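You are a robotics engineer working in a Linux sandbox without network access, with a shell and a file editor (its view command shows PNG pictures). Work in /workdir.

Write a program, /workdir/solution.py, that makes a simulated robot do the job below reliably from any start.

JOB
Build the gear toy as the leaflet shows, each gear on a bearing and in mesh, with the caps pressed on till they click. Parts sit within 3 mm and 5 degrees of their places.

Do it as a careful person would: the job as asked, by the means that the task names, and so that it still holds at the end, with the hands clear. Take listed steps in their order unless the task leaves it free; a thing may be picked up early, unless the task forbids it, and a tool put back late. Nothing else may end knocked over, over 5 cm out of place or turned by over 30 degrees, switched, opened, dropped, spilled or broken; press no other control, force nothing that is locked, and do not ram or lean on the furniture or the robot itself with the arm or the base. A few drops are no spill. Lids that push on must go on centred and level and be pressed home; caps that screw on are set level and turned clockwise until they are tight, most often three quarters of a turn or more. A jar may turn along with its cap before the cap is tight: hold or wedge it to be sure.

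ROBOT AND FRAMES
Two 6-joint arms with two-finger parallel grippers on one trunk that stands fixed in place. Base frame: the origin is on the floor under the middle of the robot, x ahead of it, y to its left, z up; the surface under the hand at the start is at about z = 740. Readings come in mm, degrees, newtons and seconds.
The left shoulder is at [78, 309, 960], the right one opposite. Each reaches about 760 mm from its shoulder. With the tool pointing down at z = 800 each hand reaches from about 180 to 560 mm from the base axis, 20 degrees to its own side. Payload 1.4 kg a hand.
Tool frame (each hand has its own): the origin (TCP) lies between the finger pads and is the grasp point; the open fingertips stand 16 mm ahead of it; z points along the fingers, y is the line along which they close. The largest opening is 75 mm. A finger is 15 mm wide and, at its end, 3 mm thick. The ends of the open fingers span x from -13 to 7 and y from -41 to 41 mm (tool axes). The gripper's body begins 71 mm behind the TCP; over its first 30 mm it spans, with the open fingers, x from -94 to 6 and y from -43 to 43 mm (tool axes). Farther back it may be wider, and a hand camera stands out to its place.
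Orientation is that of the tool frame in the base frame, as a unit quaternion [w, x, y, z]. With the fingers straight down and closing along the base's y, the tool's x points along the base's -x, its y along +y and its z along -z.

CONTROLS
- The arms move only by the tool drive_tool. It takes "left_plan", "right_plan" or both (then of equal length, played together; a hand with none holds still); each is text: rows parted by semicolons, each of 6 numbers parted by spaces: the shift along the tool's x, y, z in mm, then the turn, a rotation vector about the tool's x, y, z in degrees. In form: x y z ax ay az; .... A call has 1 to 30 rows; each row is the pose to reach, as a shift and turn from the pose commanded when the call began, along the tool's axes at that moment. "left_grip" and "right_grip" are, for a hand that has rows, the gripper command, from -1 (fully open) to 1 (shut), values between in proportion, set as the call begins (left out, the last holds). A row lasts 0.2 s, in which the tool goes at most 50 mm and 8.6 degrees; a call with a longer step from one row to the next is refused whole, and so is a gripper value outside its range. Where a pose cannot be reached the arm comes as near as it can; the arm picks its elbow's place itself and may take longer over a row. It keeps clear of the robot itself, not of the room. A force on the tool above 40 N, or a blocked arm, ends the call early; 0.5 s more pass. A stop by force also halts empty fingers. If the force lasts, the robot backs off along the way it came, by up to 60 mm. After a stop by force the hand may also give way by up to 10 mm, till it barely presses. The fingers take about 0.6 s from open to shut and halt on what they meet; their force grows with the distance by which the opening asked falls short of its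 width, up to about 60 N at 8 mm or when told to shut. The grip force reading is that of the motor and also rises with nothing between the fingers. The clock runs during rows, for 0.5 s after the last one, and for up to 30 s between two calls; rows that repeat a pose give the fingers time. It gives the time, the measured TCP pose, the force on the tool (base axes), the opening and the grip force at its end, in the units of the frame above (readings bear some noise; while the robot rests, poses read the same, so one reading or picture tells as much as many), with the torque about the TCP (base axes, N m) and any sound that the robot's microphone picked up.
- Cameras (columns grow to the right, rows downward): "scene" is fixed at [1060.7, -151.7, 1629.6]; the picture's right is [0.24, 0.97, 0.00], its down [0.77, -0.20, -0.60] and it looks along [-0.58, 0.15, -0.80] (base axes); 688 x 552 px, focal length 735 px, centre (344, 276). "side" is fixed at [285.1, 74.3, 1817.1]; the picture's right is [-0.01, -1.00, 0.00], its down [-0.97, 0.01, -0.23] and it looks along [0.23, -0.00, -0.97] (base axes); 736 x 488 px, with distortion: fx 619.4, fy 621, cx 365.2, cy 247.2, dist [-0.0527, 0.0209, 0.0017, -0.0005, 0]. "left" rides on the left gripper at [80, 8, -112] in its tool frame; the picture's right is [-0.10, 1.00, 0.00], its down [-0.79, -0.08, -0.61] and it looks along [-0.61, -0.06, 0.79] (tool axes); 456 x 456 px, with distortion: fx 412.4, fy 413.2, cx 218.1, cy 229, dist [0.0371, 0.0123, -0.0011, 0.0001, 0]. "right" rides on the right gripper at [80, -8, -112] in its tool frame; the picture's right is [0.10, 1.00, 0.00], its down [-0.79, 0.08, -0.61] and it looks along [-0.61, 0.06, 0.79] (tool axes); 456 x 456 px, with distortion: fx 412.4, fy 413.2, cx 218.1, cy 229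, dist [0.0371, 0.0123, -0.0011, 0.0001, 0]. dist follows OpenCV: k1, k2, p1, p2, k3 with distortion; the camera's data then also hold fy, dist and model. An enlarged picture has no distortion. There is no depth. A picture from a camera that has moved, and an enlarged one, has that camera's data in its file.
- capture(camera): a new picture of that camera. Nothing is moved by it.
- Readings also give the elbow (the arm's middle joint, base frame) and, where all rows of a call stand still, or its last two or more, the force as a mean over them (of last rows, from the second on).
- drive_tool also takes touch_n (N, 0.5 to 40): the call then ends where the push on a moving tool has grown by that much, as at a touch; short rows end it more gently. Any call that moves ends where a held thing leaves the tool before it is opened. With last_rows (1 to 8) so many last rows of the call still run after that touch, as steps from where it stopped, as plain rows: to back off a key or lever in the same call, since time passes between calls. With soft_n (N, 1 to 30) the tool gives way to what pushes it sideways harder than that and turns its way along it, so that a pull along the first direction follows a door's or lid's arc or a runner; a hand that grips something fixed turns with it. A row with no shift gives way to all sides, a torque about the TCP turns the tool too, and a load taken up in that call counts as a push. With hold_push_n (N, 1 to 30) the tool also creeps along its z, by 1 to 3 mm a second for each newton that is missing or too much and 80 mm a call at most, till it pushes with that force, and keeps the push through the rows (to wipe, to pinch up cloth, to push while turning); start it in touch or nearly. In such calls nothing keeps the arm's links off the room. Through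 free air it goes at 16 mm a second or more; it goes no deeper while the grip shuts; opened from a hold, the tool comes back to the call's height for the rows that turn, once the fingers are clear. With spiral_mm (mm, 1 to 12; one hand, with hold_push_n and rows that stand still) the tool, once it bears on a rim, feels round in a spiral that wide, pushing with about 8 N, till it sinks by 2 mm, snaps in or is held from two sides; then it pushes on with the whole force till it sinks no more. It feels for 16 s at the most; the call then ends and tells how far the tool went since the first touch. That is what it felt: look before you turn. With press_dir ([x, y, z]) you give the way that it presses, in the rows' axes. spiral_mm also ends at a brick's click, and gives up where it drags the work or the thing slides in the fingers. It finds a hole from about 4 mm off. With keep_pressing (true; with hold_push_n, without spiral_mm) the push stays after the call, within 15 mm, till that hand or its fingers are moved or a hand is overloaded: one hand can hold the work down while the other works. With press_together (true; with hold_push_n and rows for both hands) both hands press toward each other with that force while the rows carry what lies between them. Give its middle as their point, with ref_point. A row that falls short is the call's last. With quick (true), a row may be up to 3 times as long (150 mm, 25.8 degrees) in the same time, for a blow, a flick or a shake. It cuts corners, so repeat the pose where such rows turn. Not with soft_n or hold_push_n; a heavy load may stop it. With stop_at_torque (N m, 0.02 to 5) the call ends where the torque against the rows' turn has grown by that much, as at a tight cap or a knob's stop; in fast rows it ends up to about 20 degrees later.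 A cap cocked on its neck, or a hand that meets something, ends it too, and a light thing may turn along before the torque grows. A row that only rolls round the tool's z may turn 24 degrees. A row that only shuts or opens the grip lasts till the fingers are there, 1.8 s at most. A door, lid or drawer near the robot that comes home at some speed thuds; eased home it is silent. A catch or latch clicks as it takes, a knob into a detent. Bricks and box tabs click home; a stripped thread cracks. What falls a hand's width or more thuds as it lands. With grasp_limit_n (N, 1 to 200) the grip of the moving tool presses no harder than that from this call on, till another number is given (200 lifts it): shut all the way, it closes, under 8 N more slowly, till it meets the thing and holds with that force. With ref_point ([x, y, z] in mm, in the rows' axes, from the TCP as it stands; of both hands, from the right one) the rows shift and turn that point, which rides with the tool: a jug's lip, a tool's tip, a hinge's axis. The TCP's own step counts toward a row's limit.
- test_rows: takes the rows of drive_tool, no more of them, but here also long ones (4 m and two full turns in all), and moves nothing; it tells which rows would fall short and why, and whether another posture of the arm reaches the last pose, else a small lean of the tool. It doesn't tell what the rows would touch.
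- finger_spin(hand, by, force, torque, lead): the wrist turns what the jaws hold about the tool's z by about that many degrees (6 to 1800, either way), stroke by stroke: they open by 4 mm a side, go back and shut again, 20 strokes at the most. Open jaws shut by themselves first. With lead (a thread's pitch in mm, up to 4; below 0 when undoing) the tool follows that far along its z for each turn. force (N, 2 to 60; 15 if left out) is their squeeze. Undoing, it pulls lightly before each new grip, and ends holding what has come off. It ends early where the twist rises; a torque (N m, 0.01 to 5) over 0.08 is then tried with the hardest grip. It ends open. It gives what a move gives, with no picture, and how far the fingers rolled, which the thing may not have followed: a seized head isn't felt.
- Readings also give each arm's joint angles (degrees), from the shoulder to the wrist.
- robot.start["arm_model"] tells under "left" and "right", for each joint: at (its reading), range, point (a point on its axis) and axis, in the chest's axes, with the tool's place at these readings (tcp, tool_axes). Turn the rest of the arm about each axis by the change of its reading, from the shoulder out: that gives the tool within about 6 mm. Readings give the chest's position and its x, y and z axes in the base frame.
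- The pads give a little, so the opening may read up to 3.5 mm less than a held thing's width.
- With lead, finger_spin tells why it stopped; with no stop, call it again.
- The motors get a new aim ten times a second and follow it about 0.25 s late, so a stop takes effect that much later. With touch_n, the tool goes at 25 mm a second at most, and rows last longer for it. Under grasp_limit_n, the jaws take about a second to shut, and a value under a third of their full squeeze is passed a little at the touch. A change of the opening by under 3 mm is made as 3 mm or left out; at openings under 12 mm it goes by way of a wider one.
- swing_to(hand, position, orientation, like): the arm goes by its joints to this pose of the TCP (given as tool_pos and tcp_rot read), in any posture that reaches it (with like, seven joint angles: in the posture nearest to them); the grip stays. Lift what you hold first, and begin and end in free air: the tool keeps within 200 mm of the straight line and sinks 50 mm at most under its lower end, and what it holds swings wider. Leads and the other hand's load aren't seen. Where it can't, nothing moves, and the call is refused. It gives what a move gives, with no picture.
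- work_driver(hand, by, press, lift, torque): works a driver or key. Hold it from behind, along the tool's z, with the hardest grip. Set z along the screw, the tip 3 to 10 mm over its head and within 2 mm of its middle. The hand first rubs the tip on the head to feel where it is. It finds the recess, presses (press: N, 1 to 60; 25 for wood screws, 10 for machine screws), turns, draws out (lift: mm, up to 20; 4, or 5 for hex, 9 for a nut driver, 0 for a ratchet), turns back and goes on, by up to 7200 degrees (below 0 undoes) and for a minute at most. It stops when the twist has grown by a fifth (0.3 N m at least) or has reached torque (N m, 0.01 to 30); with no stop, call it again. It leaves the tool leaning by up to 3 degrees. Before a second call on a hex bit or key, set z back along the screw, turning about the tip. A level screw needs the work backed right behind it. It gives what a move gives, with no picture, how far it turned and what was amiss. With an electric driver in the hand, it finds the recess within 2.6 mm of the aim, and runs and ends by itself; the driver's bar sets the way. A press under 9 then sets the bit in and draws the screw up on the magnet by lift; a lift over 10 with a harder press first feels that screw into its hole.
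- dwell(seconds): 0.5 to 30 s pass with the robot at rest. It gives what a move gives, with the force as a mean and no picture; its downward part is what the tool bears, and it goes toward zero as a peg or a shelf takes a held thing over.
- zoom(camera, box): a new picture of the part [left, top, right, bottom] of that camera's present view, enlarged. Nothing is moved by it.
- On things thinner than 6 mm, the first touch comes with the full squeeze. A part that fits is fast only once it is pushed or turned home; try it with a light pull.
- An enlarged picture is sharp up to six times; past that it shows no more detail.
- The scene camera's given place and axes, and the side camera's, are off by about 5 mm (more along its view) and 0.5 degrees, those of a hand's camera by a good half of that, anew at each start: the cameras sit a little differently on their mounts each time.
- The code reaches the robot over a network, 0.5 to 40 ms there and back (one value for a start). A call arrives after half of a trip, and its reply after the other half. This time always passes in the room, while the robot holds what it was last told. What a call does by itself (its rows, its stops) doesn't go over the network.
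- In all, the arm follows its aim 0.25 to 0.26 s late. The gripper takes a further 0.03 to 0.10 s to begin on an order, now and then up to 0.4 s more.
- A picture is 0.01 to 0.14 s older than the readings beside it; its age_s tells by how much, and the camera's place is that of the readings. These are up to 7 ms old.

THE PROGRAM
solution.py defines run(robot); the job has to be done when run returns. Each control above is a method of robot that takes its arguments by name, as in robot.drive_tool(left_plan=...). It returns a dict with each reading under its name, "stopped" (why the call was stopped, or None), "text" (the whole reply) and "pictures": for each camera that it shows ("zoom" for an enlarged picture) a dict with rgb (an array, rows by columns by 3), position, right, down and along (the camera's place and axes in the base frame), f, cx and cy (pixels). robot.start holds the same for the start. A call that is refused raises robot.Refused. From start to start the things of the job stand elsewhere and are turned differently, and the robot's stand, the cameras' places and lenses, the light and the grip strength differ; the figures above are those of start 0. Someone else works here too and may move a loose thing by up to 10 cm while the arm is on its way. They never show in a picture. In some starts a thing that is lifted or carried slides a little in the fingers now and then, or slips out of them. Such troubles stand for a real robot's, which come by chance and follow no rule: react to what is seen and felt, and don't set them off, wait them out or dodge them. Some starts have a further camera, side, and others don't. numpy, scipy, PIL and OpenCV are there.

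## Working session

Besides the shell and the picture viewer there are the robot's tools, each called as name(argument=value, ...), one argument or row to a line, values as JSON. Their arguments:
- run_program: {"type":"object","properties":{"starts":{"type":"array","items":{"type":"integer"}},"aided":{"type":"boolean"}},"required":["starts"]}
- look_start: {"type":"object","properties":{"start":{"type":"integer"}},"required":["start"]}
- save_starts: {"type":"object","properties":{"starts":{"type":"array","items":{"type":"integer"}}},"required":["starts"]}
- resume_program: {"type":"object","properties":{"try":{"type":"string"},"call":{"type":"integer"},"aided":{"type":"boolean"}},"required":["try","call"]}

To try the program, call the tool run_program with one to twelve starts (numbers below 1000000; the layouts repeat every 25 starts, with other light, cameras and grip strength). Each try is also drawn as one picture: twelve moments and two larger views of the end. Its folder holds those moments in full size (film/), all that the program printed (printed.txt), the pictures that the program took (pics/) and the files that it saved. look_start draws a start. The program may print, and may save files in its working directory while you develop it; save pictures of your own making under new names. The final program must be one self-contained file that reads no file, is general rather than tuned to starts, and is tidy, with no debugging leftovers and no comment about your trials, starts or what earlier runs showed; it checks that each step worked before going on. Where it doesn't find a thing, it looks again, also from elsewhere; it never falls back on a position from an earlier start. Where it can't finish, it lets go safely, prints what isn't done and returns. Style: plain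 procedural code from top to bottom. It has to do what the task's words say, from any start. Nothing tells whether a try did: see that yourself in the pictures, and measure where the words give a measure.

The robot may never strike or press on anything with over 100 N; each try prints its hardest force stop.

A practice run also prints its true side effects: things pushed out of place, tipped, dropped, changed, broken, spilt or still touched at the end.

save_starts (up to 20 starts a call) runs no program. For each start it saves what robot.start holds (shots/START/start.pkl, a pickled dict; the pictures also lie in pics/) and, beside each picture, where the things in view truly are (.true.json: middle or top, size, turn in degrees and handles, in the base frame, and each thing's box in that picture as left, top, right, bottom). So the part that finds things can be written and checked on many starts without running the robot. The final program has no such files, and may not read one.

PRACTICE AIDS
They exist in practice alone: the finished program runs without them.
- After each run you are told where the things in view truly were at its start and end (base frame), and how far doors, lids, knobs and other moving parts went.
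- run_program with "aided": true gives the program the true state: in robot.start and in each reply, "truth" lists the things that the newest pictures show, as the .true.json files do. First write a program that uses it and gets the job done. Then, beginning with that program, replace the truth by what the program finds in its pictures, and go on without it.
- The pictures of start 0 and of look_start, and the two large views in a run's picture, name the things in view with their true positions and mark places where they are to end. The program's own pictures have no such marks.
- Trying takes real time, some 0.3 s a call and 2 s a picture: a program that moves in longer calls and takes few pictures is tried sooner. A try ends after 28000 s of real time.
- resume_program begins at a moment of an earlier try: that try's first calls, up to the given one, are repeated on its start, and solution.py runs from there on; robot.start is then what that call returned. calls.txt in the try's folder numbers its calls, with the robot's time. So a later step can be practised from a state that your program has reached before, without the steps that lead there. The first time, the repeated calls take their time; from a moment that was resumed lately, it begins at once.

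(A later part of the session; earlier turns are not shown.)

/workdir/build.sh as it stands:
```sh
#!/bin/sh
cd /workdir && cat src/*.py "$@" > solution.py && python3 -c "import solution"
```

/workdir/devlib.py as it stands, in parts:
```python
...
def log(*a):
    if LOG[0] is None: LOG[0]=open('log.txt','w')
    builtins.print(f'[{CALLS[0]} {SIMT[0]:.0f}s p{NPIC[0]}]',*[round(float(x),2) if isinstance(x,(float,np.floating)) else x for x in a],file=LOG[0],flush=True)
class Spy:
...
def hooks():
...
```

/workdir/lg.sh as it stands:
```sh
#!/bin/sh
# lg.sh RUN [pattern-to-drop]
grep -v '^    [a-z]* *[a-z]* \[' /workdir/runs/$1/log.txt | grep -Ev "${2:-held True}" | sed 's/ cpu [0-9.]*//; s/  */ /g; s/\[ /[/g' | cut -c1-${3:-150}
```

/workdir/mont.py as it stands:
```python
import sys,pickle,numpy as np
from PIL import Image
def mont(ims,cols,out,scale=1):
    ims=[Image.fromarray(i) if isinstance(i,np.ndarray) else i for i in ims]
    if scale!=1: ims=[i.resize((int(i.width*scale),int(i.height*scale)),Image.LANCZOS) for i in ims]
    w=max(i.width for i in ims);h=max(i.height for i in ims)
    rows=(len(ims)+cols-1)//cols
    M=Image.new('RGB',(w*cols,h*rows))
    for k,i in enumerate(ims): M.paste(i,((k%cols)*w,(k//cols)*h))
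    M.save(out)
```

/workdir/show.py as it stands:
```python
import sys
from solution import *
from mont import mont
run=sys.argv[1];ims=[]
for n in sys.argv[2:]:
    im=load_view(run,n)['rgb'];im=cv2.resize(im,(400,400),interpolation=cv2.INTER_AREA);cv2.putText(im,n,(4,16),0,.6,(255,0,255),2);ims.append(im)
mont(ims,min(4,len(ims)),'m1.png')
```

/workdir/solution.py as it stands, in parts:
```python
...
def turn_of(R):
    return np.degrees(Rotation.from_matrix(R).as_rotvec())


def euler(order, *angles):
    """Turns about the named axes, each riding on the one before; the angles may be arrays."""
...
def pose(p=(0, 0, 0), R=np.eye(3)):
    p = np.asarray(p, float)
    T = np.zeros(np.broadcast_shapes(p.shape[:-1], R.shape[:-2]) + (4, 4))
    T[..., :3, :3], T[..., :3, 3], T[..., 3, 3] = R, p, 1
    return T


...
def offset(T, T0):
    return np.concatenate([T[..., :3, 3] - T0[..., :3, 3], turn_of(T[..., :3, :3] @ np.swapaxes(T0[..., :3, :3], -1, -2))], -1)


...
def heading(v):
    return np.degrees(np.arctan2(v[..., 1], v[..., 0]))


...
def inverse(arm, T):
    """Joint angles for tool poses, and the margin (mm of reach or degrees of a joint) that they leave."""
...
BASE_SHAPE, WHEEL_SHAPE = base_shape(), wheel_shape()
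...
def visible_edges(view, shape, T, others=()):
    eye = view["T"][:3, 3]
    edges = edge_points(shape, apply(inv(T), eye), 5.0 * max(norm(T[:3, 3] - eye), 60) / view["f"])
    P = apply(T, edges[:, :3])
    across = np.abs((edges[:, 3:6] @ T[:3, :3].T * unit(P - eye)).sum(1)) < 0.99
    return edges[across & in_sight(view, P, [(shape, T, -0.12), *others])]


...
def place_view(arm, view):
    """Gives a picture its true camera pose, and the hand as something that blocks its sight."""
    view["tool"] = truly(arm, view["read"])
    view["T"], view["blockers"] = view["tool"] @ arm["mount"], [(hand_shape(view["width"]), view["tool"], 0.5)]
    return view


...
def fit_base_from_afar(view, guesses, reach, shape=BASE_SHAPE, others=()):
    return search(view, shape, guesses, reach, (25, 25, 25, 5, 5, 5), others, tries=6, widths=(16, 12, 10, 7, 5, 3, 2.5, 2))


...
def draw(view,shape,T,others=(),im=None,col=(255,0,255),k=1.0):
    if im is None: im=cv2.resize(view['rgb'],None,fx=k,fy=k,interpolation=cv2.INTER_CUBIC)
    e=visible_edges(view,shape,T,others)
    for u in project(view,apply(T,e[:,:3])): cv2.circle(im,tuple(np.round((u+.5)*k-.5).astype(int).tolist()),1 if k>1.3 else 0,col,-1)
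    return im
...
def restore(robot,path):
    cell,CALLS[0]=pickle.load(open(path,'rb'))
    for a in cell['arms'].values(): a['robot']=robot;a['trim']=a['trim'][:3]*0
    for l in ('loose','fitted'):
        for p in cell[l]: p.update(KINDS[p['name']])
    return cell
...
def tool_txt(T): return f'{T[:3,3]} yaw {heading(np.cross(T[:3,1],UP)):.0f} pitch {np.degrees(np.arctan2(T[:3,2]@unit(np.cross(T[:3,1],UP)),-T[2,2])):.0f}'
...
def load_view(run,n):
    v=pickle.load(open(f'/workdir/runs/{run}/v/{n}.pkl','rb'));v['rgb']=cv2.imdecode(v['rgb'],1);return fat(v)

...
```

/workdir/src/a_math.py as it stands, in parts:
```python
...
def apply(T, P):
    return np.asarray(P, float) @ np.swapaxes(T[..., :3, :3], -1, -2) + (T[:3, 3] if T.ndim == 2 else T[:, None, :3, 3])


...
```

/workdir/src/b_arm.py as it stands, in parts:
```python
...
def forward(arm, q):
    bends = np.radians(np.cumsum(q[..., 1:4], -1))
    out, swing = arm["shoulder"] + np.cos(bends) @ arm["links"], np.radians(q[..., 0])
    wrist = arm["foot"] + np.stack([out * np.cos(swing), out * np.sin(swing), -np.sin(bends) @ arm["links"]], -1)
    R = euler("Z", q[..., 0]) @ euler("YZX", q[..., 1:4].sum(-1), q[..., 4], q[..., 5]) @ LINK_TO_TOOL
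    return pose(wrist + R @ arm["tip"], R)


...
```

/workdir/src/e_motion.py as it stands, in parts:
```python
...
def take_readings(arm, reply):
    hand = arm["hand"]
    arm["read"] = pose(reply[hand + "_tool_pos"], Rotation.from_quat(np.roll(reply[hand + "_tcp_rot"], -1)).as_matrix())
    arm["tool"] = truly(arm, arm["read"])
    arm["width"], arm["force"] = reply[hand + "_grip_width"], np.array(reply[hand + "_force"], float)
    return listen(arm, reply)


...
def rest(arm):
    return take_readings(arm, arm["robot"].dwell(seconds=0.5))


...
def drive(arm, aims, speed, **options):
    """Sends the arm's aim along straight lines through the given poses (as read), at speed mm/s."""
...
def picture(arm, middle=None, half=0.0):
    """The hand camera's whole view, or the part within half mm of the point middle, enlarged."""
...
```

View /workdir/m1.png

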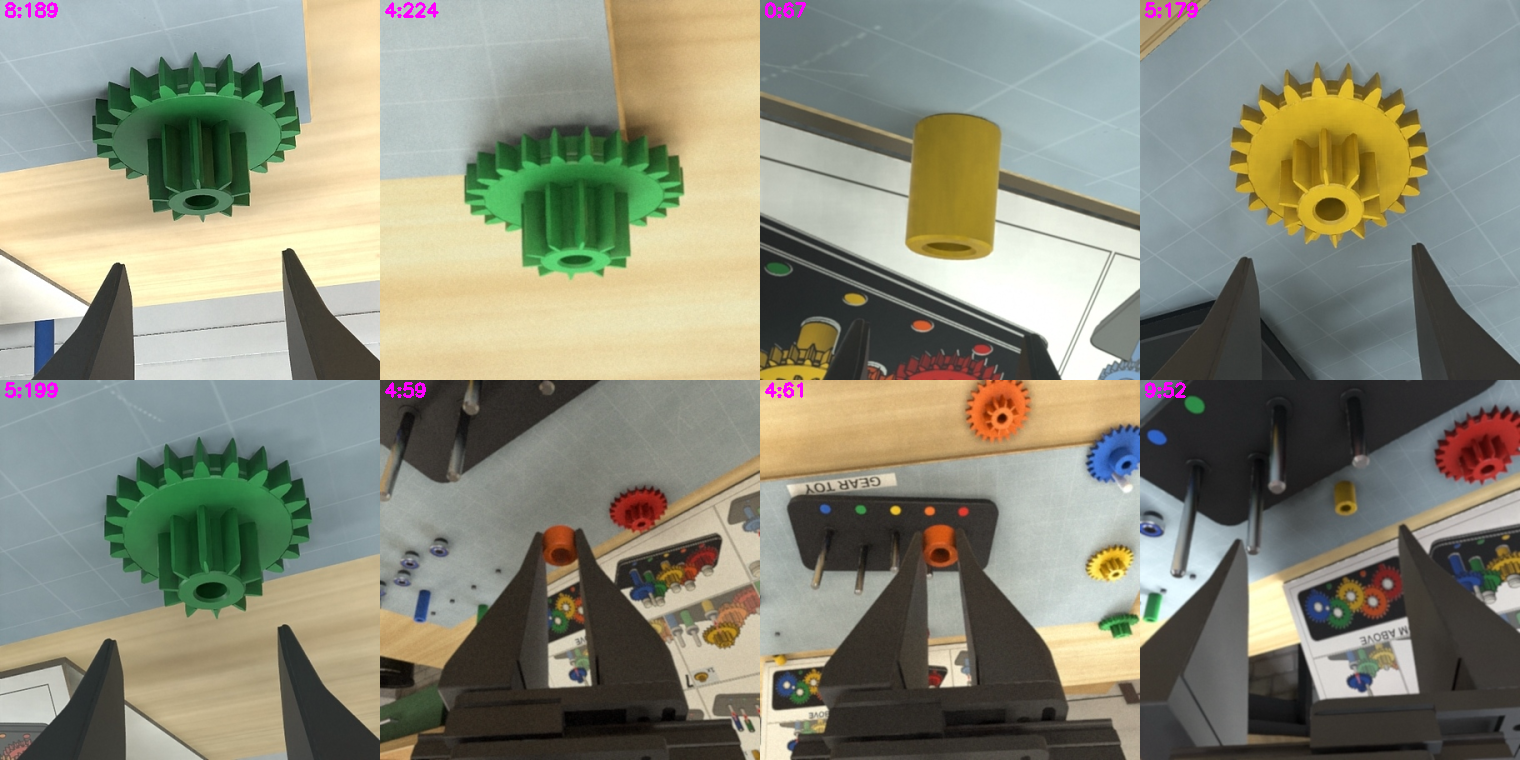

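```bash
cd /workdir && cat > t1.py <<'E'
from solution import *
from mont import mont
cell=restore(None,'runs/028_start4/cp_1.pkl');print(cell['base'][:3,3],heading(cell['base'][:3,0]))
ims=[]
for n in (53,59,61,67):
    v=load_view('028_start4',n)
    B=pose((478.3,-5.6,748.4),euler('Z',-98.8))
    T,s,_=fit_base_from_afar(v,[B],25)
    print(n,v['hand'],tool_txt(v['tool']),T[:3,3],turn_of(T[:3,:3]),s,len(visible_edges(v,BASE_SHAPE,T)),v['rgb'].shape)
    im=draw(v,BASE_SHAPE,B,col=(0,255,0));ims.append(cv2.resize(draw(v,BASE_SHAPE,T,im=im),(480,480)))
mont(ims[1:],3,'m1.png')
E
python3 t1.py; ./lg.sh 028_start4 'xxx' 170 | awk '/200s|198s/{f=1} f' | head -12
```

```text
[482.7  -8.2 749.6] -99.14322562422792
53 right [342.3 -39.9 981. ] yaw -0 pitch 5 [478.4  -5.6 747.9] [ -0.1   0.4 -98.8] 0.6839231702390043 499 (456, 456, 3)
59 left [488.6  30.7 880. ] yaw -39 pitch 12 [458.9 -18.6 731.5] [ -3.2   2.2 -96.5] 0.1743575306681224 411 (456, 456, 3)
61 left [346.8  35.  977.6] yaw 0 pitch 9 [501.  -25.4 771.3] [  0.4  -4.  -99.1] 0.6405616601548767 466 (456, 456, 3)
67 left [369.7  14.7 977. ] yaw -0 pitch 15 [491.2 -16.3 758.6] [  0.4  -1.9 -99.2] 0.6381036331954536 576 (456, 456, 3)
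[204 198s p70] picked True orange spacer [319.8 -18.7 745. ] lean 1 m 0.92 w 14.4 G [0.1 0. 14.5]
[209 202s p72] sight [6.7 11.3 99.7] tilt 0 F [4.1 -3.3 1.2] G [0.2 0.1 14.4] sc 0.68 0.80
[213 204s p74] sight [3.5 4.1 51.8] tilt 0 F [1.6 0.2 1.1] G [0.1 0. 14.5] sc 0.68 0.73
[218 206s p76] sight [-0.3 -1. 50. ] tilt 1 F [-1.2 0.4 0.1] G [0.3 -0. 14.2] sc 0.70 0.73
[221 208s p78] sight [0.7 1.1 40.1] tilt 0 F [-1. 0.6 0.3] G [0.5 0. 14. ] sc 0.70 0.75
[228 214s p78] press 40.13 -> 0.86 Fz 0 1 1 0 1 7 2 end [2.6 -2.8 2.6]
[232 216s p80] SEAT orange spacer rise -0.17 felt 0.86 spin 0.0 sc 0.66 0.88 base [482.7 -8.2 749.6] -99
[232 216s p80] CHECKPOINT 1 real 302
[232 216s p80] PLAN yellow spacer [709.7 -243.5 747.7] lean 88 m 0.46 right [703.3 -243.5 758.2] yaw 0 pitch 40 goal (90,)
[237 226s p81] look 0.42 from plan [4.1 -1.2 -2. ] lean 87 
[243 232s p82] picked True yellow spacer [713.8 -244.7 747.8] lean 87 m 0.46 w 14.6 G [2.9 -0.2 10.8]
[250 242s p83] identify [320.3 0.3 747.1] ['yellow spacer'] -> yellow spacer [319.6 2.8 747.4] lean 89 m 0.85
```

View /workdir/m1.png

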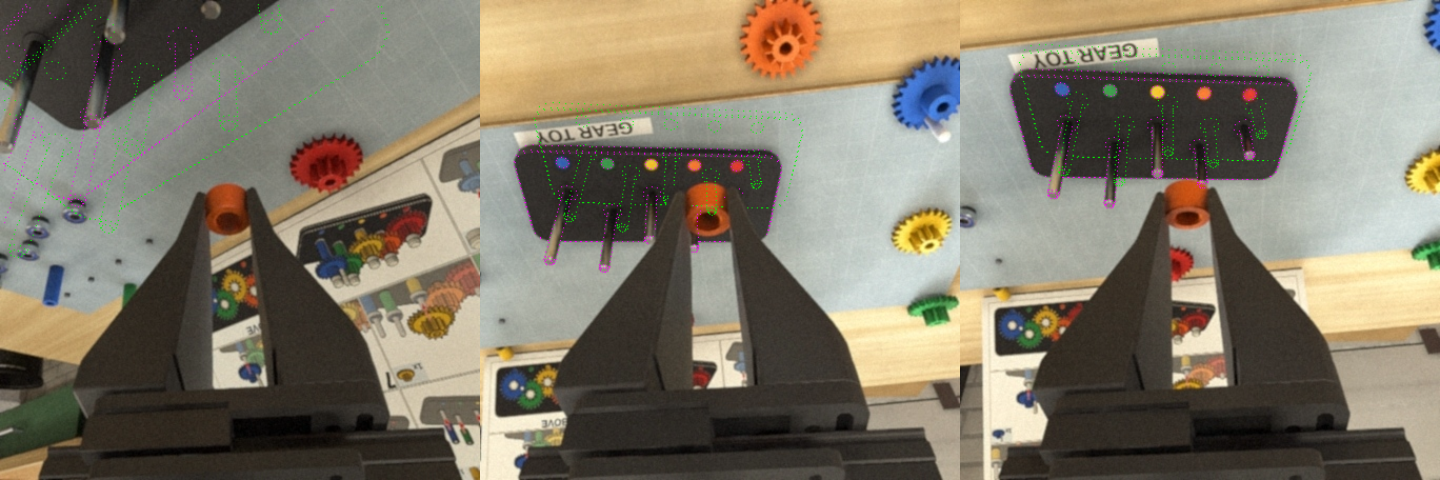

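```bash
cd /workdir && python3 - <<'E'
from solution import *
import pickle
def ld(r,n): return pickle.load(open(f'runs/{r}/v/{n}.pkl','rb'))
r='028_start4'
for n in (59,65,71,73): print(n,offset(ld(r,n+1)['read'],ld(r,n)['read']))
cell=restore(None,'runs/028_start4/cp_1.pkl');arm=cell['arms']['left']
B=pose((478.3,-5.6,748.4),euler('Z',-98.8))
for n in (59,61,65,67,71,73,75,77,79):
    v=load_view(r,n)
    T,s,_=fit_base_from_afar(v,[B],60)
    print(n,inverse(arm,v['read'])[0],T[:3,3]-B[:3,3],turn_of(T[:3,:3]@B[:3,:3].T),'%.2f'%s)
B=pose((550.7,-51.7,748.4),euler('Z',-90.2))
for n in range(1,22):
    v=load_view(r,n)
    if v['hand']!='left':continue
    v=place_view(arm,v)
    T,s,_=fit_base_from_afar(v,[B],60)
    print(n,inverse(arm,v['read'])[0],T[:3,3]-B[:3,3],turn_of(T[:3,:3]@B[:3,:3].T),'%.2f'%s)
E
grep -n . runs/028_start4/calls.txt | sed -n '148,162p' | cut -c1-120
```

```text
59 [ 0.  -0.   0.1 -0.  -0.  -0. ]
65 [ 0.1 -0.   0.1 -0.  -0.   0. ]
71 [-0.2  0.1 -0.2  0.   0.  -0. ]
73 [-0. -0. -0. -0.  0. -0.]
59 [-32.4 -25.2  14.   94.1  -0.7  11.4] [-34.4  19.7 -27.7] [-0.8  4.7  0.2] 0.42
61 [-41.3 -60.1  52.7  95.    7.3 -36. ] [ 22.7 -19.8  22.9] [-2.4 -2.6 -0.3] 0.64
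65 [-32.8 -36.1  34.4  72.    1.4   3.9] [ 3.2 -2.8 -1.8] [ 0.1 -0.1 -0.4] 0.73
67 [-42.8 -56.2  46.9  93.2  11.2 -36.7] [ 12.9 -10.7  10.2] [-1.  -1.4 -0.4] 0.64
71 [-32.  -30.7  23.9  82.9  -3.9  18.9] [ 7.  -4.9  1.3] [-0.2 -0.5 -0.4] 0.69
73 [-31.9 -34.7  42.3  68.1  -3.9  18.9] [ 4.8 -2.7  0.6] [-0.3 -0.4 -0.3] 0.66
75 [-31.7 -35.8  45.   67.   -3.9  18.9] [ 4.4 -2.8  0.1] [-0.3 -0.4 -0.3] 0.66
77 [-31.7 -35.4  46.6  64.3  -3.9  19. ] [ 4.4 -1.9 -0. ] [-0.2 -0.5 -0.3] 0.65
79 [-31.5 -34.6  48.9  61.3  -4.1  18.9] [ 4.4 -2.6  1.2] [-0.4 -0.6 -0.4] 0.66
9 [-38.8 -65.6  55.8  95.7   2.9 -38.4] [ 1.1  0.2 -1.5] [ 0.2 -0.1 -0. ] 0.67
10 [-60.9 -54.3  56.6  78.6  33.4 -61. ] [ 2.3 -0.4  0.6] [-0.3  0.   0.1] 0.55
11 [-49.6 -79.6  94.3  48.7  17.2 -50.3] [ 0.3 -0.3 -0.5] [-0.1  0.  -0. ] 0.55
12 [-34.9 -61.4  67.3  63.2   1.    5. ] [-0.5 -1.4  0.6] [ 0.1 -0.3  0.1] 0.64
13 [-30.5 -83.7  98.2  45.4  -2.   38.5] [-1.5  2.5  1.4] [ 0.1 -0.3  0.2] 0.62
14 [-10.9 -56.3  59.1  77.9 -31.2  40.3] [ 0.3 -3.5 -0.8] [-0.2 -0.2 -0.3] 0.59
15 [-34.1 -36.4  18.3  97.4   0.2  36.5] [-1.2  3.  -7.9] [ 0.7  0.9 -0. ] 0.62
16 [ -9.6 -42.7  35.7  88.4 -31.7 101.8] [3.  0.2 3.9] [-0.6  0.  -0.1] 0.64
19 [-34.9 -71.5  66.4  95.4   3.7 -29.5] [-1.   1.1 -1.7] [ 0.5 -0.1  0.1] 0.72
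20 [ 18.  -82.2  79.8  92.   -0.1  22.7] [0. 0. 0.] [0. 0. 0.] 0.00
148:148 147.4 s drive_tool
149:149 147.4 s zoom
150:150 148.4 s drive_tool
151:151 150.1 s drive_tool
152:152 150.8 s drive_tool
153:153 150.8 s zoom
154:154 150.9 s zoom
155:155 152.0 s dwell
156:156 153.5 s drive_tool
157:157 154.3 s drive_tool
158:158 156.2 s drive_tool
159:159 156.9 s drive_tool
160:160 156.9 s zoom
161:161 159.4 s drive_tool
162:162 160.1 s drive_tool
```

```bash
cd /workdir && cat > x_lag.py <<'E'
def run(robot):
    robot=Spy(robot);hooks()
    cell=restore(robot,'/workdir/runs/028_start4/cp_1.pkl');arm=cell['arms']['left'];arm['held']=None
    take_readings(arm,robot.start);arm['aim']=arm['read']
    B=pose((478.3,-5.6,748.4),euler('Z',-98.8))
    log(robot.start['left_joint angles'],arm['limits'].tolist())
    vs=[]
    for k in range(3):
        vs.append(picture(arm));r=rest(arm);log(r['left_joint angles'],r['left_tool_pos'],r['left_force'])
    for v in vs:
        T,s,_=fit_base_from_afar(v,[B],60);log(inverse(arm,v['read'])[0],T[:3,3]-B[:3,3],turn_of(T[:3,:3]@B[:3,:3].T),s)
E
./build.sh devlib.py x_lag.py
```

```text
(no output)
```

resume_program(
  try="028_start4",
  call=152,
)

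```text
start 4: the program ran to its end; ended at 154 s after 6 calls; force stops 0; side effects: gears spacer1 is still touched; picture: runs/029_start4/film.png
truly, at the start (base frame, mm): gear toy base middle [540.0, -50.0, 798.0], turned -90.0 degrees; skate bearing middle [550.0, -210.0, 760.0], turned -90.0 degrees; double gear middle [665.0, -20.0, 762.0], turned 2.0 degrees; axle spacer middle [665.0, -148.0, 754.0], turned -30.0 degrees; skate bearing middle [538.0, -255.0, 760.0], turned -90.0 degrees; double gear middle [349.0, 109.0, 753.0], turned 168.0 degrees; axle spacer middle [701.0, -240.0, 748.0], turned -90.0 degrees; skate bearing middle [550.0, -300.0, 760.0], turned -90.0 degrees; double gear middle [555.0, 257.0, 762.0], turned 77.0 degrees; axle spacer middle [680.0, -311.0, 765.0], turned -15.0 degrees; skate bearing middle [538.0, -345.0, 760.0], turned -90.0 degrees; double gear middle [694.0, 305.0, 761.0], turned -13.0 degrees; axle spacer middle [594.0, -329.0, 771.0], turned 8.0 degrees; skate bearing middle [550.0, -390.0, 760.0], turned -90.0 degrees; crank gear middle [402.0, 227.0, 768.0], turned 6.0 degrees; axle cap middle [336.0, -243.0, 747.0], turned 69.0 degrees
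truly, at the end (base frame, mm): gear toy base middle [470.0, -6.0, 798.0], turned -99.0 degrees; skate bearing middle [550.0, -210.0, 760.0], turned -90.0 degrees; double gear middle [665.0, -20.0, 762.0], turned 2.0 degrees; axle spacer middle [473.0, 35.0, 866.0], turned 43.0 degrees; skate bearing middle [538.0, -255.0, 760.0], turned -90.0 degrees; double gear middle [349.0, 109.0, 753.0], turned 168.0 degrees; axle spacer middle [701.0, -240.0, 748.0], turned -90.0 degrees; skate bearing middle [550.0, -300.0, 760.0], turned -90.0 degrees; double gear middle [555.0, 257.0, 762.0], turned 77.0 degrees; axle spacer middle [680.0, -311.0, 765.0], turned -15.0 degrees; skate bearing middle [538.0, -345.0, 760.0], turned -90.0 degrees; double gear middle [694.0, 305.0, 761.0], turned -13.0 degrees; axle spacer middle [594.0, -329.0, 771.0], turned 8.0 degrees; skate bearing middle [550.0, -390.0, 760.0], turned -90.0 degrees; crank gear middle [402.0, 227.0, 768.0], turned 6.0 degrees; axle cap middle [336.0, -243.0, 747.0], turned 69.0 degrees
```

```bash
cd /workdir && cat $(ls -d runs/* | tail -1)/log.txt
```

```text
[290 0s p0] [32.4, 65.9, 0.0, 25.5, 81.5, 89.3, -11.4] [[-173.00027727486176, 147.99972272513824], [-178.02598629045485, 27.97401370954516], [-11.722605090846116, 161.27739490915388], [-74.25739572142925, 101.74260427857075], [-88.00130551423005, 87.99869448576995], [-118.00181085527367, 117.99818914472633]]
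[292 152s p1] [32.4, 65.5, 0.0, 25.5, 80.8, 89.3, -11.4] [484.2, 39.0, 880.7] [3.8, -2.8, -0.6]
[294 153s p2] [32.4, 65.5, 0.0, 25.8, 80.7, 89.3, -11.4] [483.3, 39.6, 879.4] [4.3, -2.9, 0.1]
[296 154s p3] [32.4, 65.5, 0.0, 25.8, 80.7, 89.3, -11.4] [483.3, 39.6, 879.5] [3.5, -2.1, 0.4]
[296 154s p3] [-32.4 -25.4  14.3  94.   -0.7  11.4] [-35.1  20.7 -32.5] [ 1.7  5.5 -0.3] 0.46
[296 154s p3] [-32.4 -25.6  14.   93.3  -0.7  11.4] [-10.7   6.5 -16.1] [ 2.1  3.1 -0.5] 0.7
[296 154s p3] [-32.3 -25.5  14.   93.5  -0.7  11.4] [13.3 -8.9  4.4] [-0.2 -0.6 -0.4] 0.68
```

```bash
cd /workdir && cat > x_lag.py <<'E'
def run(robot):
    robot=Spy(robot);hooks()
    cell=restore(robot,'/workdir/runs/028_start4/cp_1.pkl');arm=cell['arms']['left'];arm['held']=None
    take_readings(arm,robot.start);arm['aim']=arm['read']
    B=pose((478.3,-5.6,748.4),euler('Z',-98.8))
    log(list(robot.start['pictures']),robot.start['text'][:900])
    vs=[]
    for k in range(10):
        vs.append(picture(arm));vs[-1]['age']=LAST[0]['text'][:150].replace('\n',' ')*(k==0)+str(LAST[0]['pictures']['zoom'].get('age_s'));r=rest(arm);vs[-1]['t']=r['t'],r['left_joint angles'][1:5]
    for v in vs:
        T,s,_=fit_base_from_afar(v,[B],60);log(v['t'],v['age'],inverse(arm,v['read'])[0][1:4],T[:3,3]-B[:3,3],turn_of(T[:3,:3]@B[:3,:3].T),s)
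E
./build.sh devlib.py x_lag.py; python3 show.py 029_start4 1 2 3
```

```text
(no output)
```

View /workdir/m1.png

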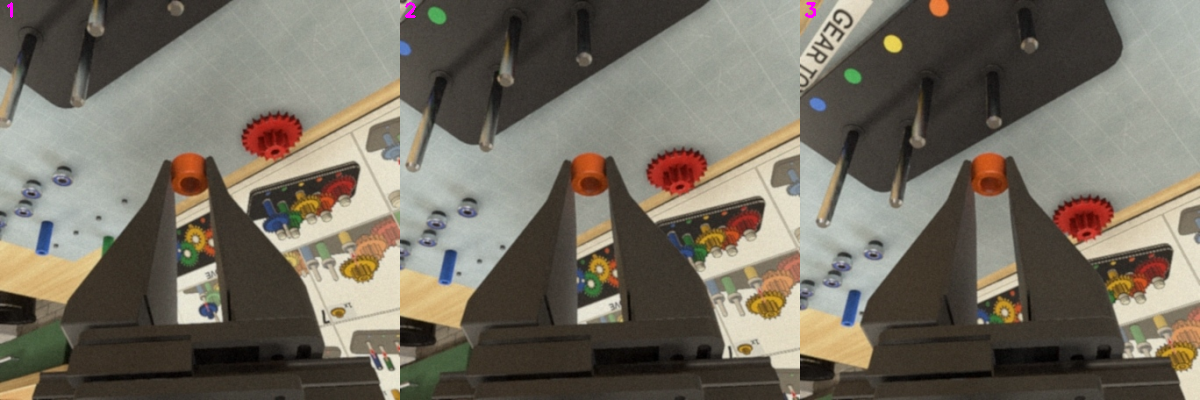

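resume_program(
  try="028_start4",
  call=152,
)

```text
start 4: the program ran to its end; ended at 161 s after 20 calls; force stops 0; side effects: gears spacer1 is still touched; picture: runs/030_start4/film.png
truly, at the start (base frame, mm): gear toy base middle [540.0, -50.0, 798.0], turned -90.0 degrees; skate bearing middle [550.0, -210.0, 760.0], turned -90.0 degrees; double gear middle [665.0, -20.0, 762.0], turned 2.0 degrees; axle spacer middle [665.0, -148.0, 754.0], turned -30.0 degrees; skate bearing middle [538.0, -255.0, 760.0], turned -90.0 degrees; double gear middle [349.0, 109.0, 753.0], turned 168.0 degrees; axle spacer middle [701.0, -240.0, 748.0], turned -90.0 degrees; skate bearing middle [550.0, -300.0, 760.0], turned -90.0 degrees; double gear middle [555.0, 257.0, 762.0], turned 77.0 degrees; axle spacer middle [680.0, -311.0, 765.0], turned -15.0 degrees; skate bearing middle [538.0, -345.0, 760.0], turned -90.0 degrees; double gear middle [694.0, 305.0, 761.0], turned -13.0 degrees; axle spacer middle [594.0, -329.0, 771.0], turned 8.0 degrees; skate bearing middle [550.0, -390.0, 760.0], turned -90.0 degrees; crank gear middle [402.0, 227.0, 768.0], turned 6.0 degrees; axle cap middle [336.0, -243.0, 747.0], turned 69.0 degrees
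truly, at the end (base frame, mm): gear toy base middle [470.0, -6.0, 798.0], turned -99.0 degrees; skate bearing middle [550.0, -210.0, 760.0], turned -90.0 degrees; double gear middle [665.0, -20.0, 762.0], turned 2.0 degrees; axle spacer middle [473.0, 35.0, 866.0], turned 43.0 degrees; skate bearing middle [538.0, -255.0, 760.0], turned -90.0 degrees; double gear middle [349.0, 109.0, 753.0], turned 168.0 degrees; axle spacer middle [701.0, -240.0, 748.0], turned -90.0 degrees; skate bearing middle [550.0, -300.0, 760.0], turned -90.0 degrees; double gear middle [555.0, 257.0, 762.0], turned 77.0 degrees; axle spacer middle [680.0, -311.0, 765.0], turned -15.0 degrees; skate bearing middle [538.0, -345.0, 760.0], turned -90.0 degrees; double gear middle [694.0, 305.0, 761.0], turned -13.0 degrees; axle spacer middle [594.0, -329.0, 771.0], turned 8.0 degrees; skate bearing middle [550.0, -390.0, 760.0], turned -90.0 degrees; crank gear middle [402.0, 227.0, 768.0], turned 6.0 degrees; axle cap middle [336.0, -243.0, 747.0], turned 69.0 degrees
```

```bash
cd /workdir && cut -c1-200 $(ls -d runs/* | tail -1)/log.txt | grep -v '^right\|^chest'
```

```text
[290 0s p0] [] t: 150.8
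left_tool_pos: [480.5, 41.0, 877.6]
left_tcp_rot: [0.059, 0.372, 0.926, -0.017]
left_force: [4.4, -2.6, -0.6]
left_torque: [0.02, 0.03, 0.0]
left_grip_width: 14.6
left_finger_force: 52.6
left_joint angles: [32.4, 65.9, 0.0, 25.5, 81.5, 89.3, -11.4]
left_elbow: [280.1, 160.1, 1068.0]
left joints allow a turn about the tool's z of: [110.0, -130.0]
[310 161s p10] (151.9, [65.5, 0.0, 25.5, 80.8]) 1.01 times; it has an f, cx and cy of its own0.033 [-25.4  14.3  94. ] [-34.6  19.8 -32.4] [ 0.9  5.  -0.4] 0.43
[310 161s p10] (152.9, [65.5, 0.0, 25.8, 80.7]) 0.047 [-25.6  14.   93.4] [-11.8   7.4 -16.8] [ 2.2  3.2 -0.5] 0.72
[310 161s p10] (153.9, [65.5, 0.0, 25.8, 80.7]) 0.027 [-25.5  14.   93.5] [13.3 -8.9  4.4] [-0.2 -0.5 -0.4] 0.67
[310 161s p10] (154.9, [65.5, 0.0, 25.8, 80.7]) 0.04 [-25.5  14.2  93.4] [13.2 -8.9  4.4] [-0.2 -0.5 -0.4] 0.69
[310 161s p10] (155.9, [65.5, 0.0, 25.9, 80.7]) 0.03 [-25.6  14.2  93.4] [13.3 -8.8  4.3] [-0.2 -0.5 -0.4] 0.69
[310 161s p10] (156.9, [65.5, 0.0, 25.9, 80.7]) 0.043 [-25.6  14.2  93.4] [13.3 -8.8  4.4] [-0.2 -0.5 -0.4] 0.69
[310 161s p10] (157.9, [65.5, 0.0, 25.9, 80.7]) 0.047 [-25.6  14.2  93.4] [13.3 -8.8  4.4] [-0.2 -0.5 -0.4] 0.68
[310 161s p10] (158.9, [65.5, 0.0, 25.9, 80.7]) 0.037 [-25.6  14.2  93.4] [13.3 -8.7  4.4] [-0.2 -0.5 -0.4] 0.68
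[310 161s p10] (160.0, [65.5, 0.0, 25.9, 80.7]) 0.05 [-25.6  14.2  93.4] [13.3 -8.8  4.4] [-0.2 -0.5 -0.4] 0.68
[310 161s p10] (161.0, [65.5, 0.0, 25.9, 80.7]) 0.04 [-25.6  14.2  93.4] [13.3 -8.8  4.4] [-0.2 -0.5 -0.4] 0.68
```

```bash
cd /workdir && cat > x_lag.py <<'E'
def run(robot):
    robot=Spy(robot);hooks()
    ims=[]
    for k in range(4):
        r=robot.capture(camera='left')
        log([t['centre'] for t in r.get('truth',[]) if 'spacer' in t['name'] and t['centre'][2]>800],r['pictures']['left']['position'],r['pictures']['left']['along'],r['text'][:300].replace('\n',' '))
        ims.append(robot.zoom(camera='scene',box=[200,60,500,360])['pictures']['zoom']['rgb'])
        r=robot.dwell(seconds=0.5);log(r['t'],r['left_tool_pos'],r['left_tcp_rot'],r['left_elbow'])
    cv2.imwrite('/workdir/m1.png',np.hstack([cv2.resize(i,(400,400)) for i in ims])[...,::-1])
E
./build.sh devlib.py x_lag.py
```

```text
(no output)
```

resume_program(
  try="028_start4",
  call=152,
  aided=true,
)

```text
start 4: the program ran to its end; ended at 155 s after 12 calls; force stops 0; side effects: gears spacer1 is still touched; picture: runs/031_start4/film.png
truly, at the start (base frame, mm): gear toy base middle [540.0, -50.0, 798.0], turned -90.0 degrees; skate bearing middle [550.0, -210.0, 760.0], turned -90.0 degrees; double gear middle [665.0, -20.0, 762.0], turned 2.0 degrees; axle spacer middle [665.0, -148.0, 754.0], turned -30.0 degrees; skate bearing middle [538.0, -255.0, 760.0], turned -90.0 degrees; double gear middle [349.0, 109.0, 753.0], turned 168.0 degrees; axle spacer middle [701.0, -240.0, 748.0], turned -90.0 degrees; skate bearing middle [550.0, -300.0, 760.0], turned -90.0 degrees; double gear middle [555.0, 257.0, 762.0], turned 77.0 degrees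; axle spacer middle [680.0, -311.0, 765.0], turned -15.0 degrees; skate bearing middle [538.0, -345.0, 760.0], turned -90.0 degrees; double gear middle [694.0, 305.0, 761.0], turned -13.0 degrees; axle spacer middle [594.0, -329.0, 771.0], turned 8.0 degrees; skate bearing middle [550.0, -390.0, 760.0], turned -90.0 degrees; crank gear middle [402.0, 227.0, 768.0], turned 6.0 degrees; axle cap middle [336.0, -243.0, 747.0], turned 69.0 degrees
truly, at the end (base frame, mm): gear toy base middle [470.0, -6.0, 798.0], turned -99.0 degrees; skate bearing middle [550.0, -210.0, 760.0], turned -90.0 degrees; double gear middle [665.0, -20.0, 762.0], turned 2.0 degrees; axle spacer middle [473.0, 35.0, 866.0], turned 43.0 degrees; skate bearing middle [538.0, -255.0, 760.0], turned -90.0 degrees; double gear middle [349.0, 109.0, 753.0], turned 168.0 degrees; axle spacer middle [701.0, -240.0, 748.0], turned -90.0 degrees; skate bearing middle [550.0, -300.0, 760.0], turned -90.0 degrees; double gear middle [555.0, 257.0, 762.0], turned 77.0 degrees; axle spacer middle [680.0, -311.0, 765.0], turned -15.0 degrees; skate bearing middle [538.0, -345.0, 760.0], turned -90.0 degrees; double gear middle [694.0, 305.0, 761.0], turned -13.0 degrees; axle spacer middle [594.0, -329.0, 771.0], turned 8.0 degrees; skate bearing middle [550.0, -390.0, 760.0], turned -90.0 degrees; crank gear middle [402.0, 227.0, 768.0], turned 6.0 degrees; axle cap middle [336.0, -243.0, 747.0], turned 69.0 degrees
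```

```bash
cd /workdir && cut -c1-260 $(ls -d runs/* | tail -1)/log.txt
```

```text
[1 0s p0] [[501.0, 17.0, 907.0]] [418.3 111.3 978. ] [ 0.5 -0.5 -0.7] taken
[3 152s p1] 151.9 [484.1, 39.0, 880.7] [0.069, 0.372, 0.925, -0.019] [280.1, 160.9, 1069.0]
[4 152s p1] [[489.0, 25.0, 887.0]] [420.1 110.3 979.1] [ 0.5 -0.5 -0.7] taken
[6 153s p2] 152.9 [483.3, 39.6, 879.4] [0.066, 0.373, 0.925, -0.019] [280.1, 160.9, 1069.0]
[7 153s p2] [[473.0, 35.0, 866.0]] [419.9 110.6 978.5] [ 0.5 -0.5 -0.7] taken
[9 154s p3] 153.9 [483.3, 39.6, 879.5] [0.066, 0.373, 0.925, -0.019] [280.1, 160.9, 1069.0]
[10 154s p3] [[473.0, 35.0, 866.0]] [419.8 110.6 978.5] [ 0.5 -0.5 -0.7] taken
[12 155s p4] 155.0 [483.3, 39.6, 879.5] [0.066, 0.373, 0.925, -0.019] [280.1, 160.9, 1069.0]
```

View /workdir/m1.png

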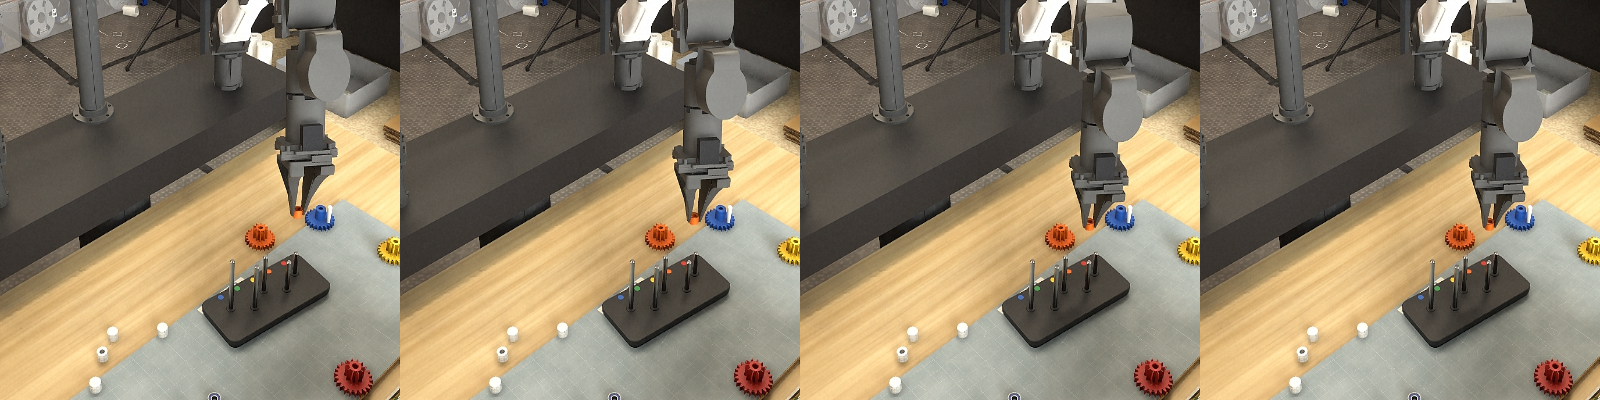

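```bash
cd /workdir && cat > x_lag.py <<'E'
def run(robot):
    robot=Spy(robot)
    cell=restore(robot,'/workdir/runs/028_start4/cp_1.pkl');arm=cell['arms']['left'];arm['held']=None
    take_readings(arm,robot.start);arm['aim']=arm['read'];rest(arm);rest(arm);rest(arm);rest(arm)
    def err():
        r=robot.capture(camera='left')
        P=[t['centre'] for t in r.get('truth',[]) if 'spacer' in t['name'] and t['centre'][2]>800]
        return np.array(P[0])-apply(arm['tool'],(0,0,14.5)) if P else None
    e0=err();log('e0',e0)
    def go(q,speed,n=1):
        q0=inverse(arm,arm['aim'])[0];t=SIMT[0]
        drive(arm,forward(arm,np.linspace(q0,q,n+1)[1:]),speed)
        a=[SIMT[0]-t,inverse(arm,arm['read'])[0][1:4]-q[1:4],err()]
        for k in range(2): rest(arm);a.append(err())
        rest(arm);rest(arm)
        log(np.round(q0[1:4]),np.round(q[1:4]),speed,*a)
    A=np.array([-32,-25.5,14,93.5,0,11.]);B=np.array([-41,-60,52,95,7,-36.]);C=np.array([-32,-48,50,70,0,11.]);D=np.array([-50,-75,100,50,0,0.]);F=np.array([-32,-30,14,75,0,11.]);G=np.array([-32,-38,30,67,0,11.])
    for q,s in ((B,220),(A,220),(C,220),(A,220),(C,80),(A,80),(D,220),(C,220),(B,220),(C,220),(F,220),(C,220),(G,220),(D,220),(G,220)): go(q,s,4)
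E
./build.sh devlib.py x_lag.py
```

```text
(no output)
```

resume_program(
  try="028_start4",
  call=152,
  aided=true,
)

```text
start 4: the program ran to its end; ended at 242 s after 125 calls; force stops 0; side effects: gears spacer1 is still touched; picture: runs/032_start4/film.png
truly, at the start (base frame, mm): gear toy base middle [540.0, -50.0, 798.0], turned -90.0 degrees; skate bearing middle [550.0, -210.0, 760.0], turned -90.0 degrees; double gear middle [665.0, -20.0, 762.0], turned 2.0 degrees; axle spacer middle [665.0, -148.0, 754.0], turned -30.0 degrees; skate bearing middle [538.0, -255.0, 760.0], turned -90.0 degrees; double gear middle [349.0, 109.0, 753.0], turned 168.0 degrees; axle spacer middle [701.0, -240.0, 748.0], turned -90.0 degrees; skate bearing middle [550.0, -300.0, 760.0], turned -90.0 degrees; double gear middle [555.0, 257.0, 762.0], turned 77.0 degrees; axle spacer middle [680.0, -311.0, 765.0], turned -15.0 degrees; skate bearing middle [538.0, -345.0, 760.0], turned -90.0 degrees; double gear middle [694.0, 305.0, 761.0], turned -13.0 degrees; axle spacer middle [594.0, -329.0, 771.0], turned 8.0 degrees; skate bearing middle [550.0, -390.0, 760.0], turned -90.0 degrees; crank gear middle [402.0, 227.0, 768.0], turned 6.0 degrees; axle cap middle [336.0, -243.0, 747.0], turned 69.0 degrees
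truly, at the end (base frame, mm): gear toy base middle [470.0, -6.0, 798.0], turned -99.0 degrees; skate bearing middle [550.0, -210.0, 760.0], turned -90.0 degrees; double gear middle [665.0, -20.0, 762.0], turned 2.0 degrees; axle spacer middle [545.0, -3.0, 938.0], turned 45.0 degrees; skate bearing middle [538.0, -255.0, 760.0], turned -90.0 degrees; double gear middle [349.0, 109.0, 753.0], turned 168.0 degrees; axle spacer middle [701.0, -240.0, 748.0], turned -90.0 degrees; skate bearing middle [550.0, -300.0, 760.0], turned -90.0 degrees; double gear middle [555.0, 257.0, 762.0], turned 77.0 degrees; axle spacer middle [680.0, -311.0, 765.0], turned -15.0 degrees; skate bearing middle [538.0, -345.0, 760.0], turned -90.0 degrees; double gear middle [694.0, 305.0, 761.0], turned -13.0 degrees; axle spacer middle [594.0, -329.0, 771.0], turned 8.0 degrees; skate bearing middle [550.0, -390.0, 760.0], turned -90.0 degrees; crank gear middle [402.0, 227.0, 768.0], turned 6.0 degrees; axle cap middle [336.0, -243.0, 747.0], turned 69.0 degrees
```

```bash
cd /workdir && ./lg.sh $(ls runs | tail -1) xxx 200
```

```text
[295 155s p0] e0 [-21.4 8.7 -2. ]
[303 161s p0] [-24. 12. 95.] [-60. 52. 95.] 220 2.2 [-1.9 3.2 -3.8] [-41.8 28.1 -35.6] [-22.1 10.2 -11.5] [-11.6 1.3 3.1]
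[311 167s p0] [-60. 52. 95.] [-26. 14. 94.] 220 2.2 [-2. 2.7 -1.8] [-1.7 -3.3 20.6] [-18.2 6.8 -0.7] [-18.1 6.7 -0.6]
[319 173s p0] [-26. 14. 93.] [-48. 50. 70.] 220 1.3 [-1.6 1.6 -2.6] [-37.1 19. -32.5] [-15.5 5.3 -1.3] [-12.5 3. 1.7]
[327 178s p0] [-48. 50. 70.] [-26. 14. 94.] 220 1.4 [-2.3 3.9 -2.5] [0. -4.3 24.7] [-17.4 6.2 -1.1] [-17. 6. -0.7]
[335 184s p0] [-26. 14. 93.] [-48. 50. 70.] 80 1.5 [-1.2 2.1 -2.9] [-31.3 14.1 -21.8] [-13.1 2.1 1.2] [-13.2 2.1 2.1]
[343 189s p0] [-48. 50. 70.] [-26. 14. 94.] 80 1.3 [-2.6 4.5 -2.9] [-1.2 -5.3 23.2] [-17.1 5.8 -1.3] [-17.1 5.8 -1.3]
[351 195s p0] [-26. 14. 93.] [-75. 100. 50.] 220 2.1 [-0.1 1.6 -2.7] [-26. 20.7 -14.6] [-10.7 1. 3. ] [-9.8 1.1 2.9]
[359 201s p0] [-75. 100. 50.] [-48. 50. 70.] 220 2.1 [-1.3 1.6 -2.3] [-11.8 3.7 2.4] [-12.1 3.2 2.6] [-12.1 3.2 2.6]
[367 207s p0] [-48. 50. 70.] [-60. 52. 95.] 220 2.1 [-1.8 2.5 -2.9] [-12.5 1.6 3.2] [-12. 1.3 2.9] [-12. 1.3 2.9]
[375 214s p0] [-60. 52. 95.] [-48. 50. 70.] 220 2.2 [-0.9 0.7 -1.2] [-12.5 2. 2.2] [-13. 2.3 2.1] [-13. 2.2 2.1]
[383 219s p0] [-48. 50. 70.] [-30. 14. 75.] 220 1.3 [-0.5 0.6 -0.3] [-4.5 -3.1 29.5] [-14.8 3.2 8. ] [-20.2 6.9 -3.4]
[391 224s p0] [-30. 14. 75.] [-48. 50. 70.] 220 1.3 [-0.9 0.6 -3.3] [-40. 19.9 -33.7] [-16.1 6.3 -3.3] [-12.3 3.7 2. ]
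[399 230s p0] [-48. 50. 70.] [-38. 30. 67.] 220 1.3 [-1.4 1.6 -1.5] [-15.2 4. 0.4] [-15.4 4.2 -0.2] [-15.4 4.2 -0.3]
[407 236s p0] [-38. 30. 67.] [-75. 100. 50.] 220 2.1 [-0. 1.1 -2.9] [-10.6 0.7 2.7] [-10.5 0.8 3.8] [-10.6 0.8 3.8]
[415 242s p0] [-75. 100. 50.] [-38. 30. 67.] 220 2.2 [-2.2 2.4 -2.6] [-14.5 4.8 1. ] [-14.8 4.5 0.1] [-14.7 4.5 0.2]
```

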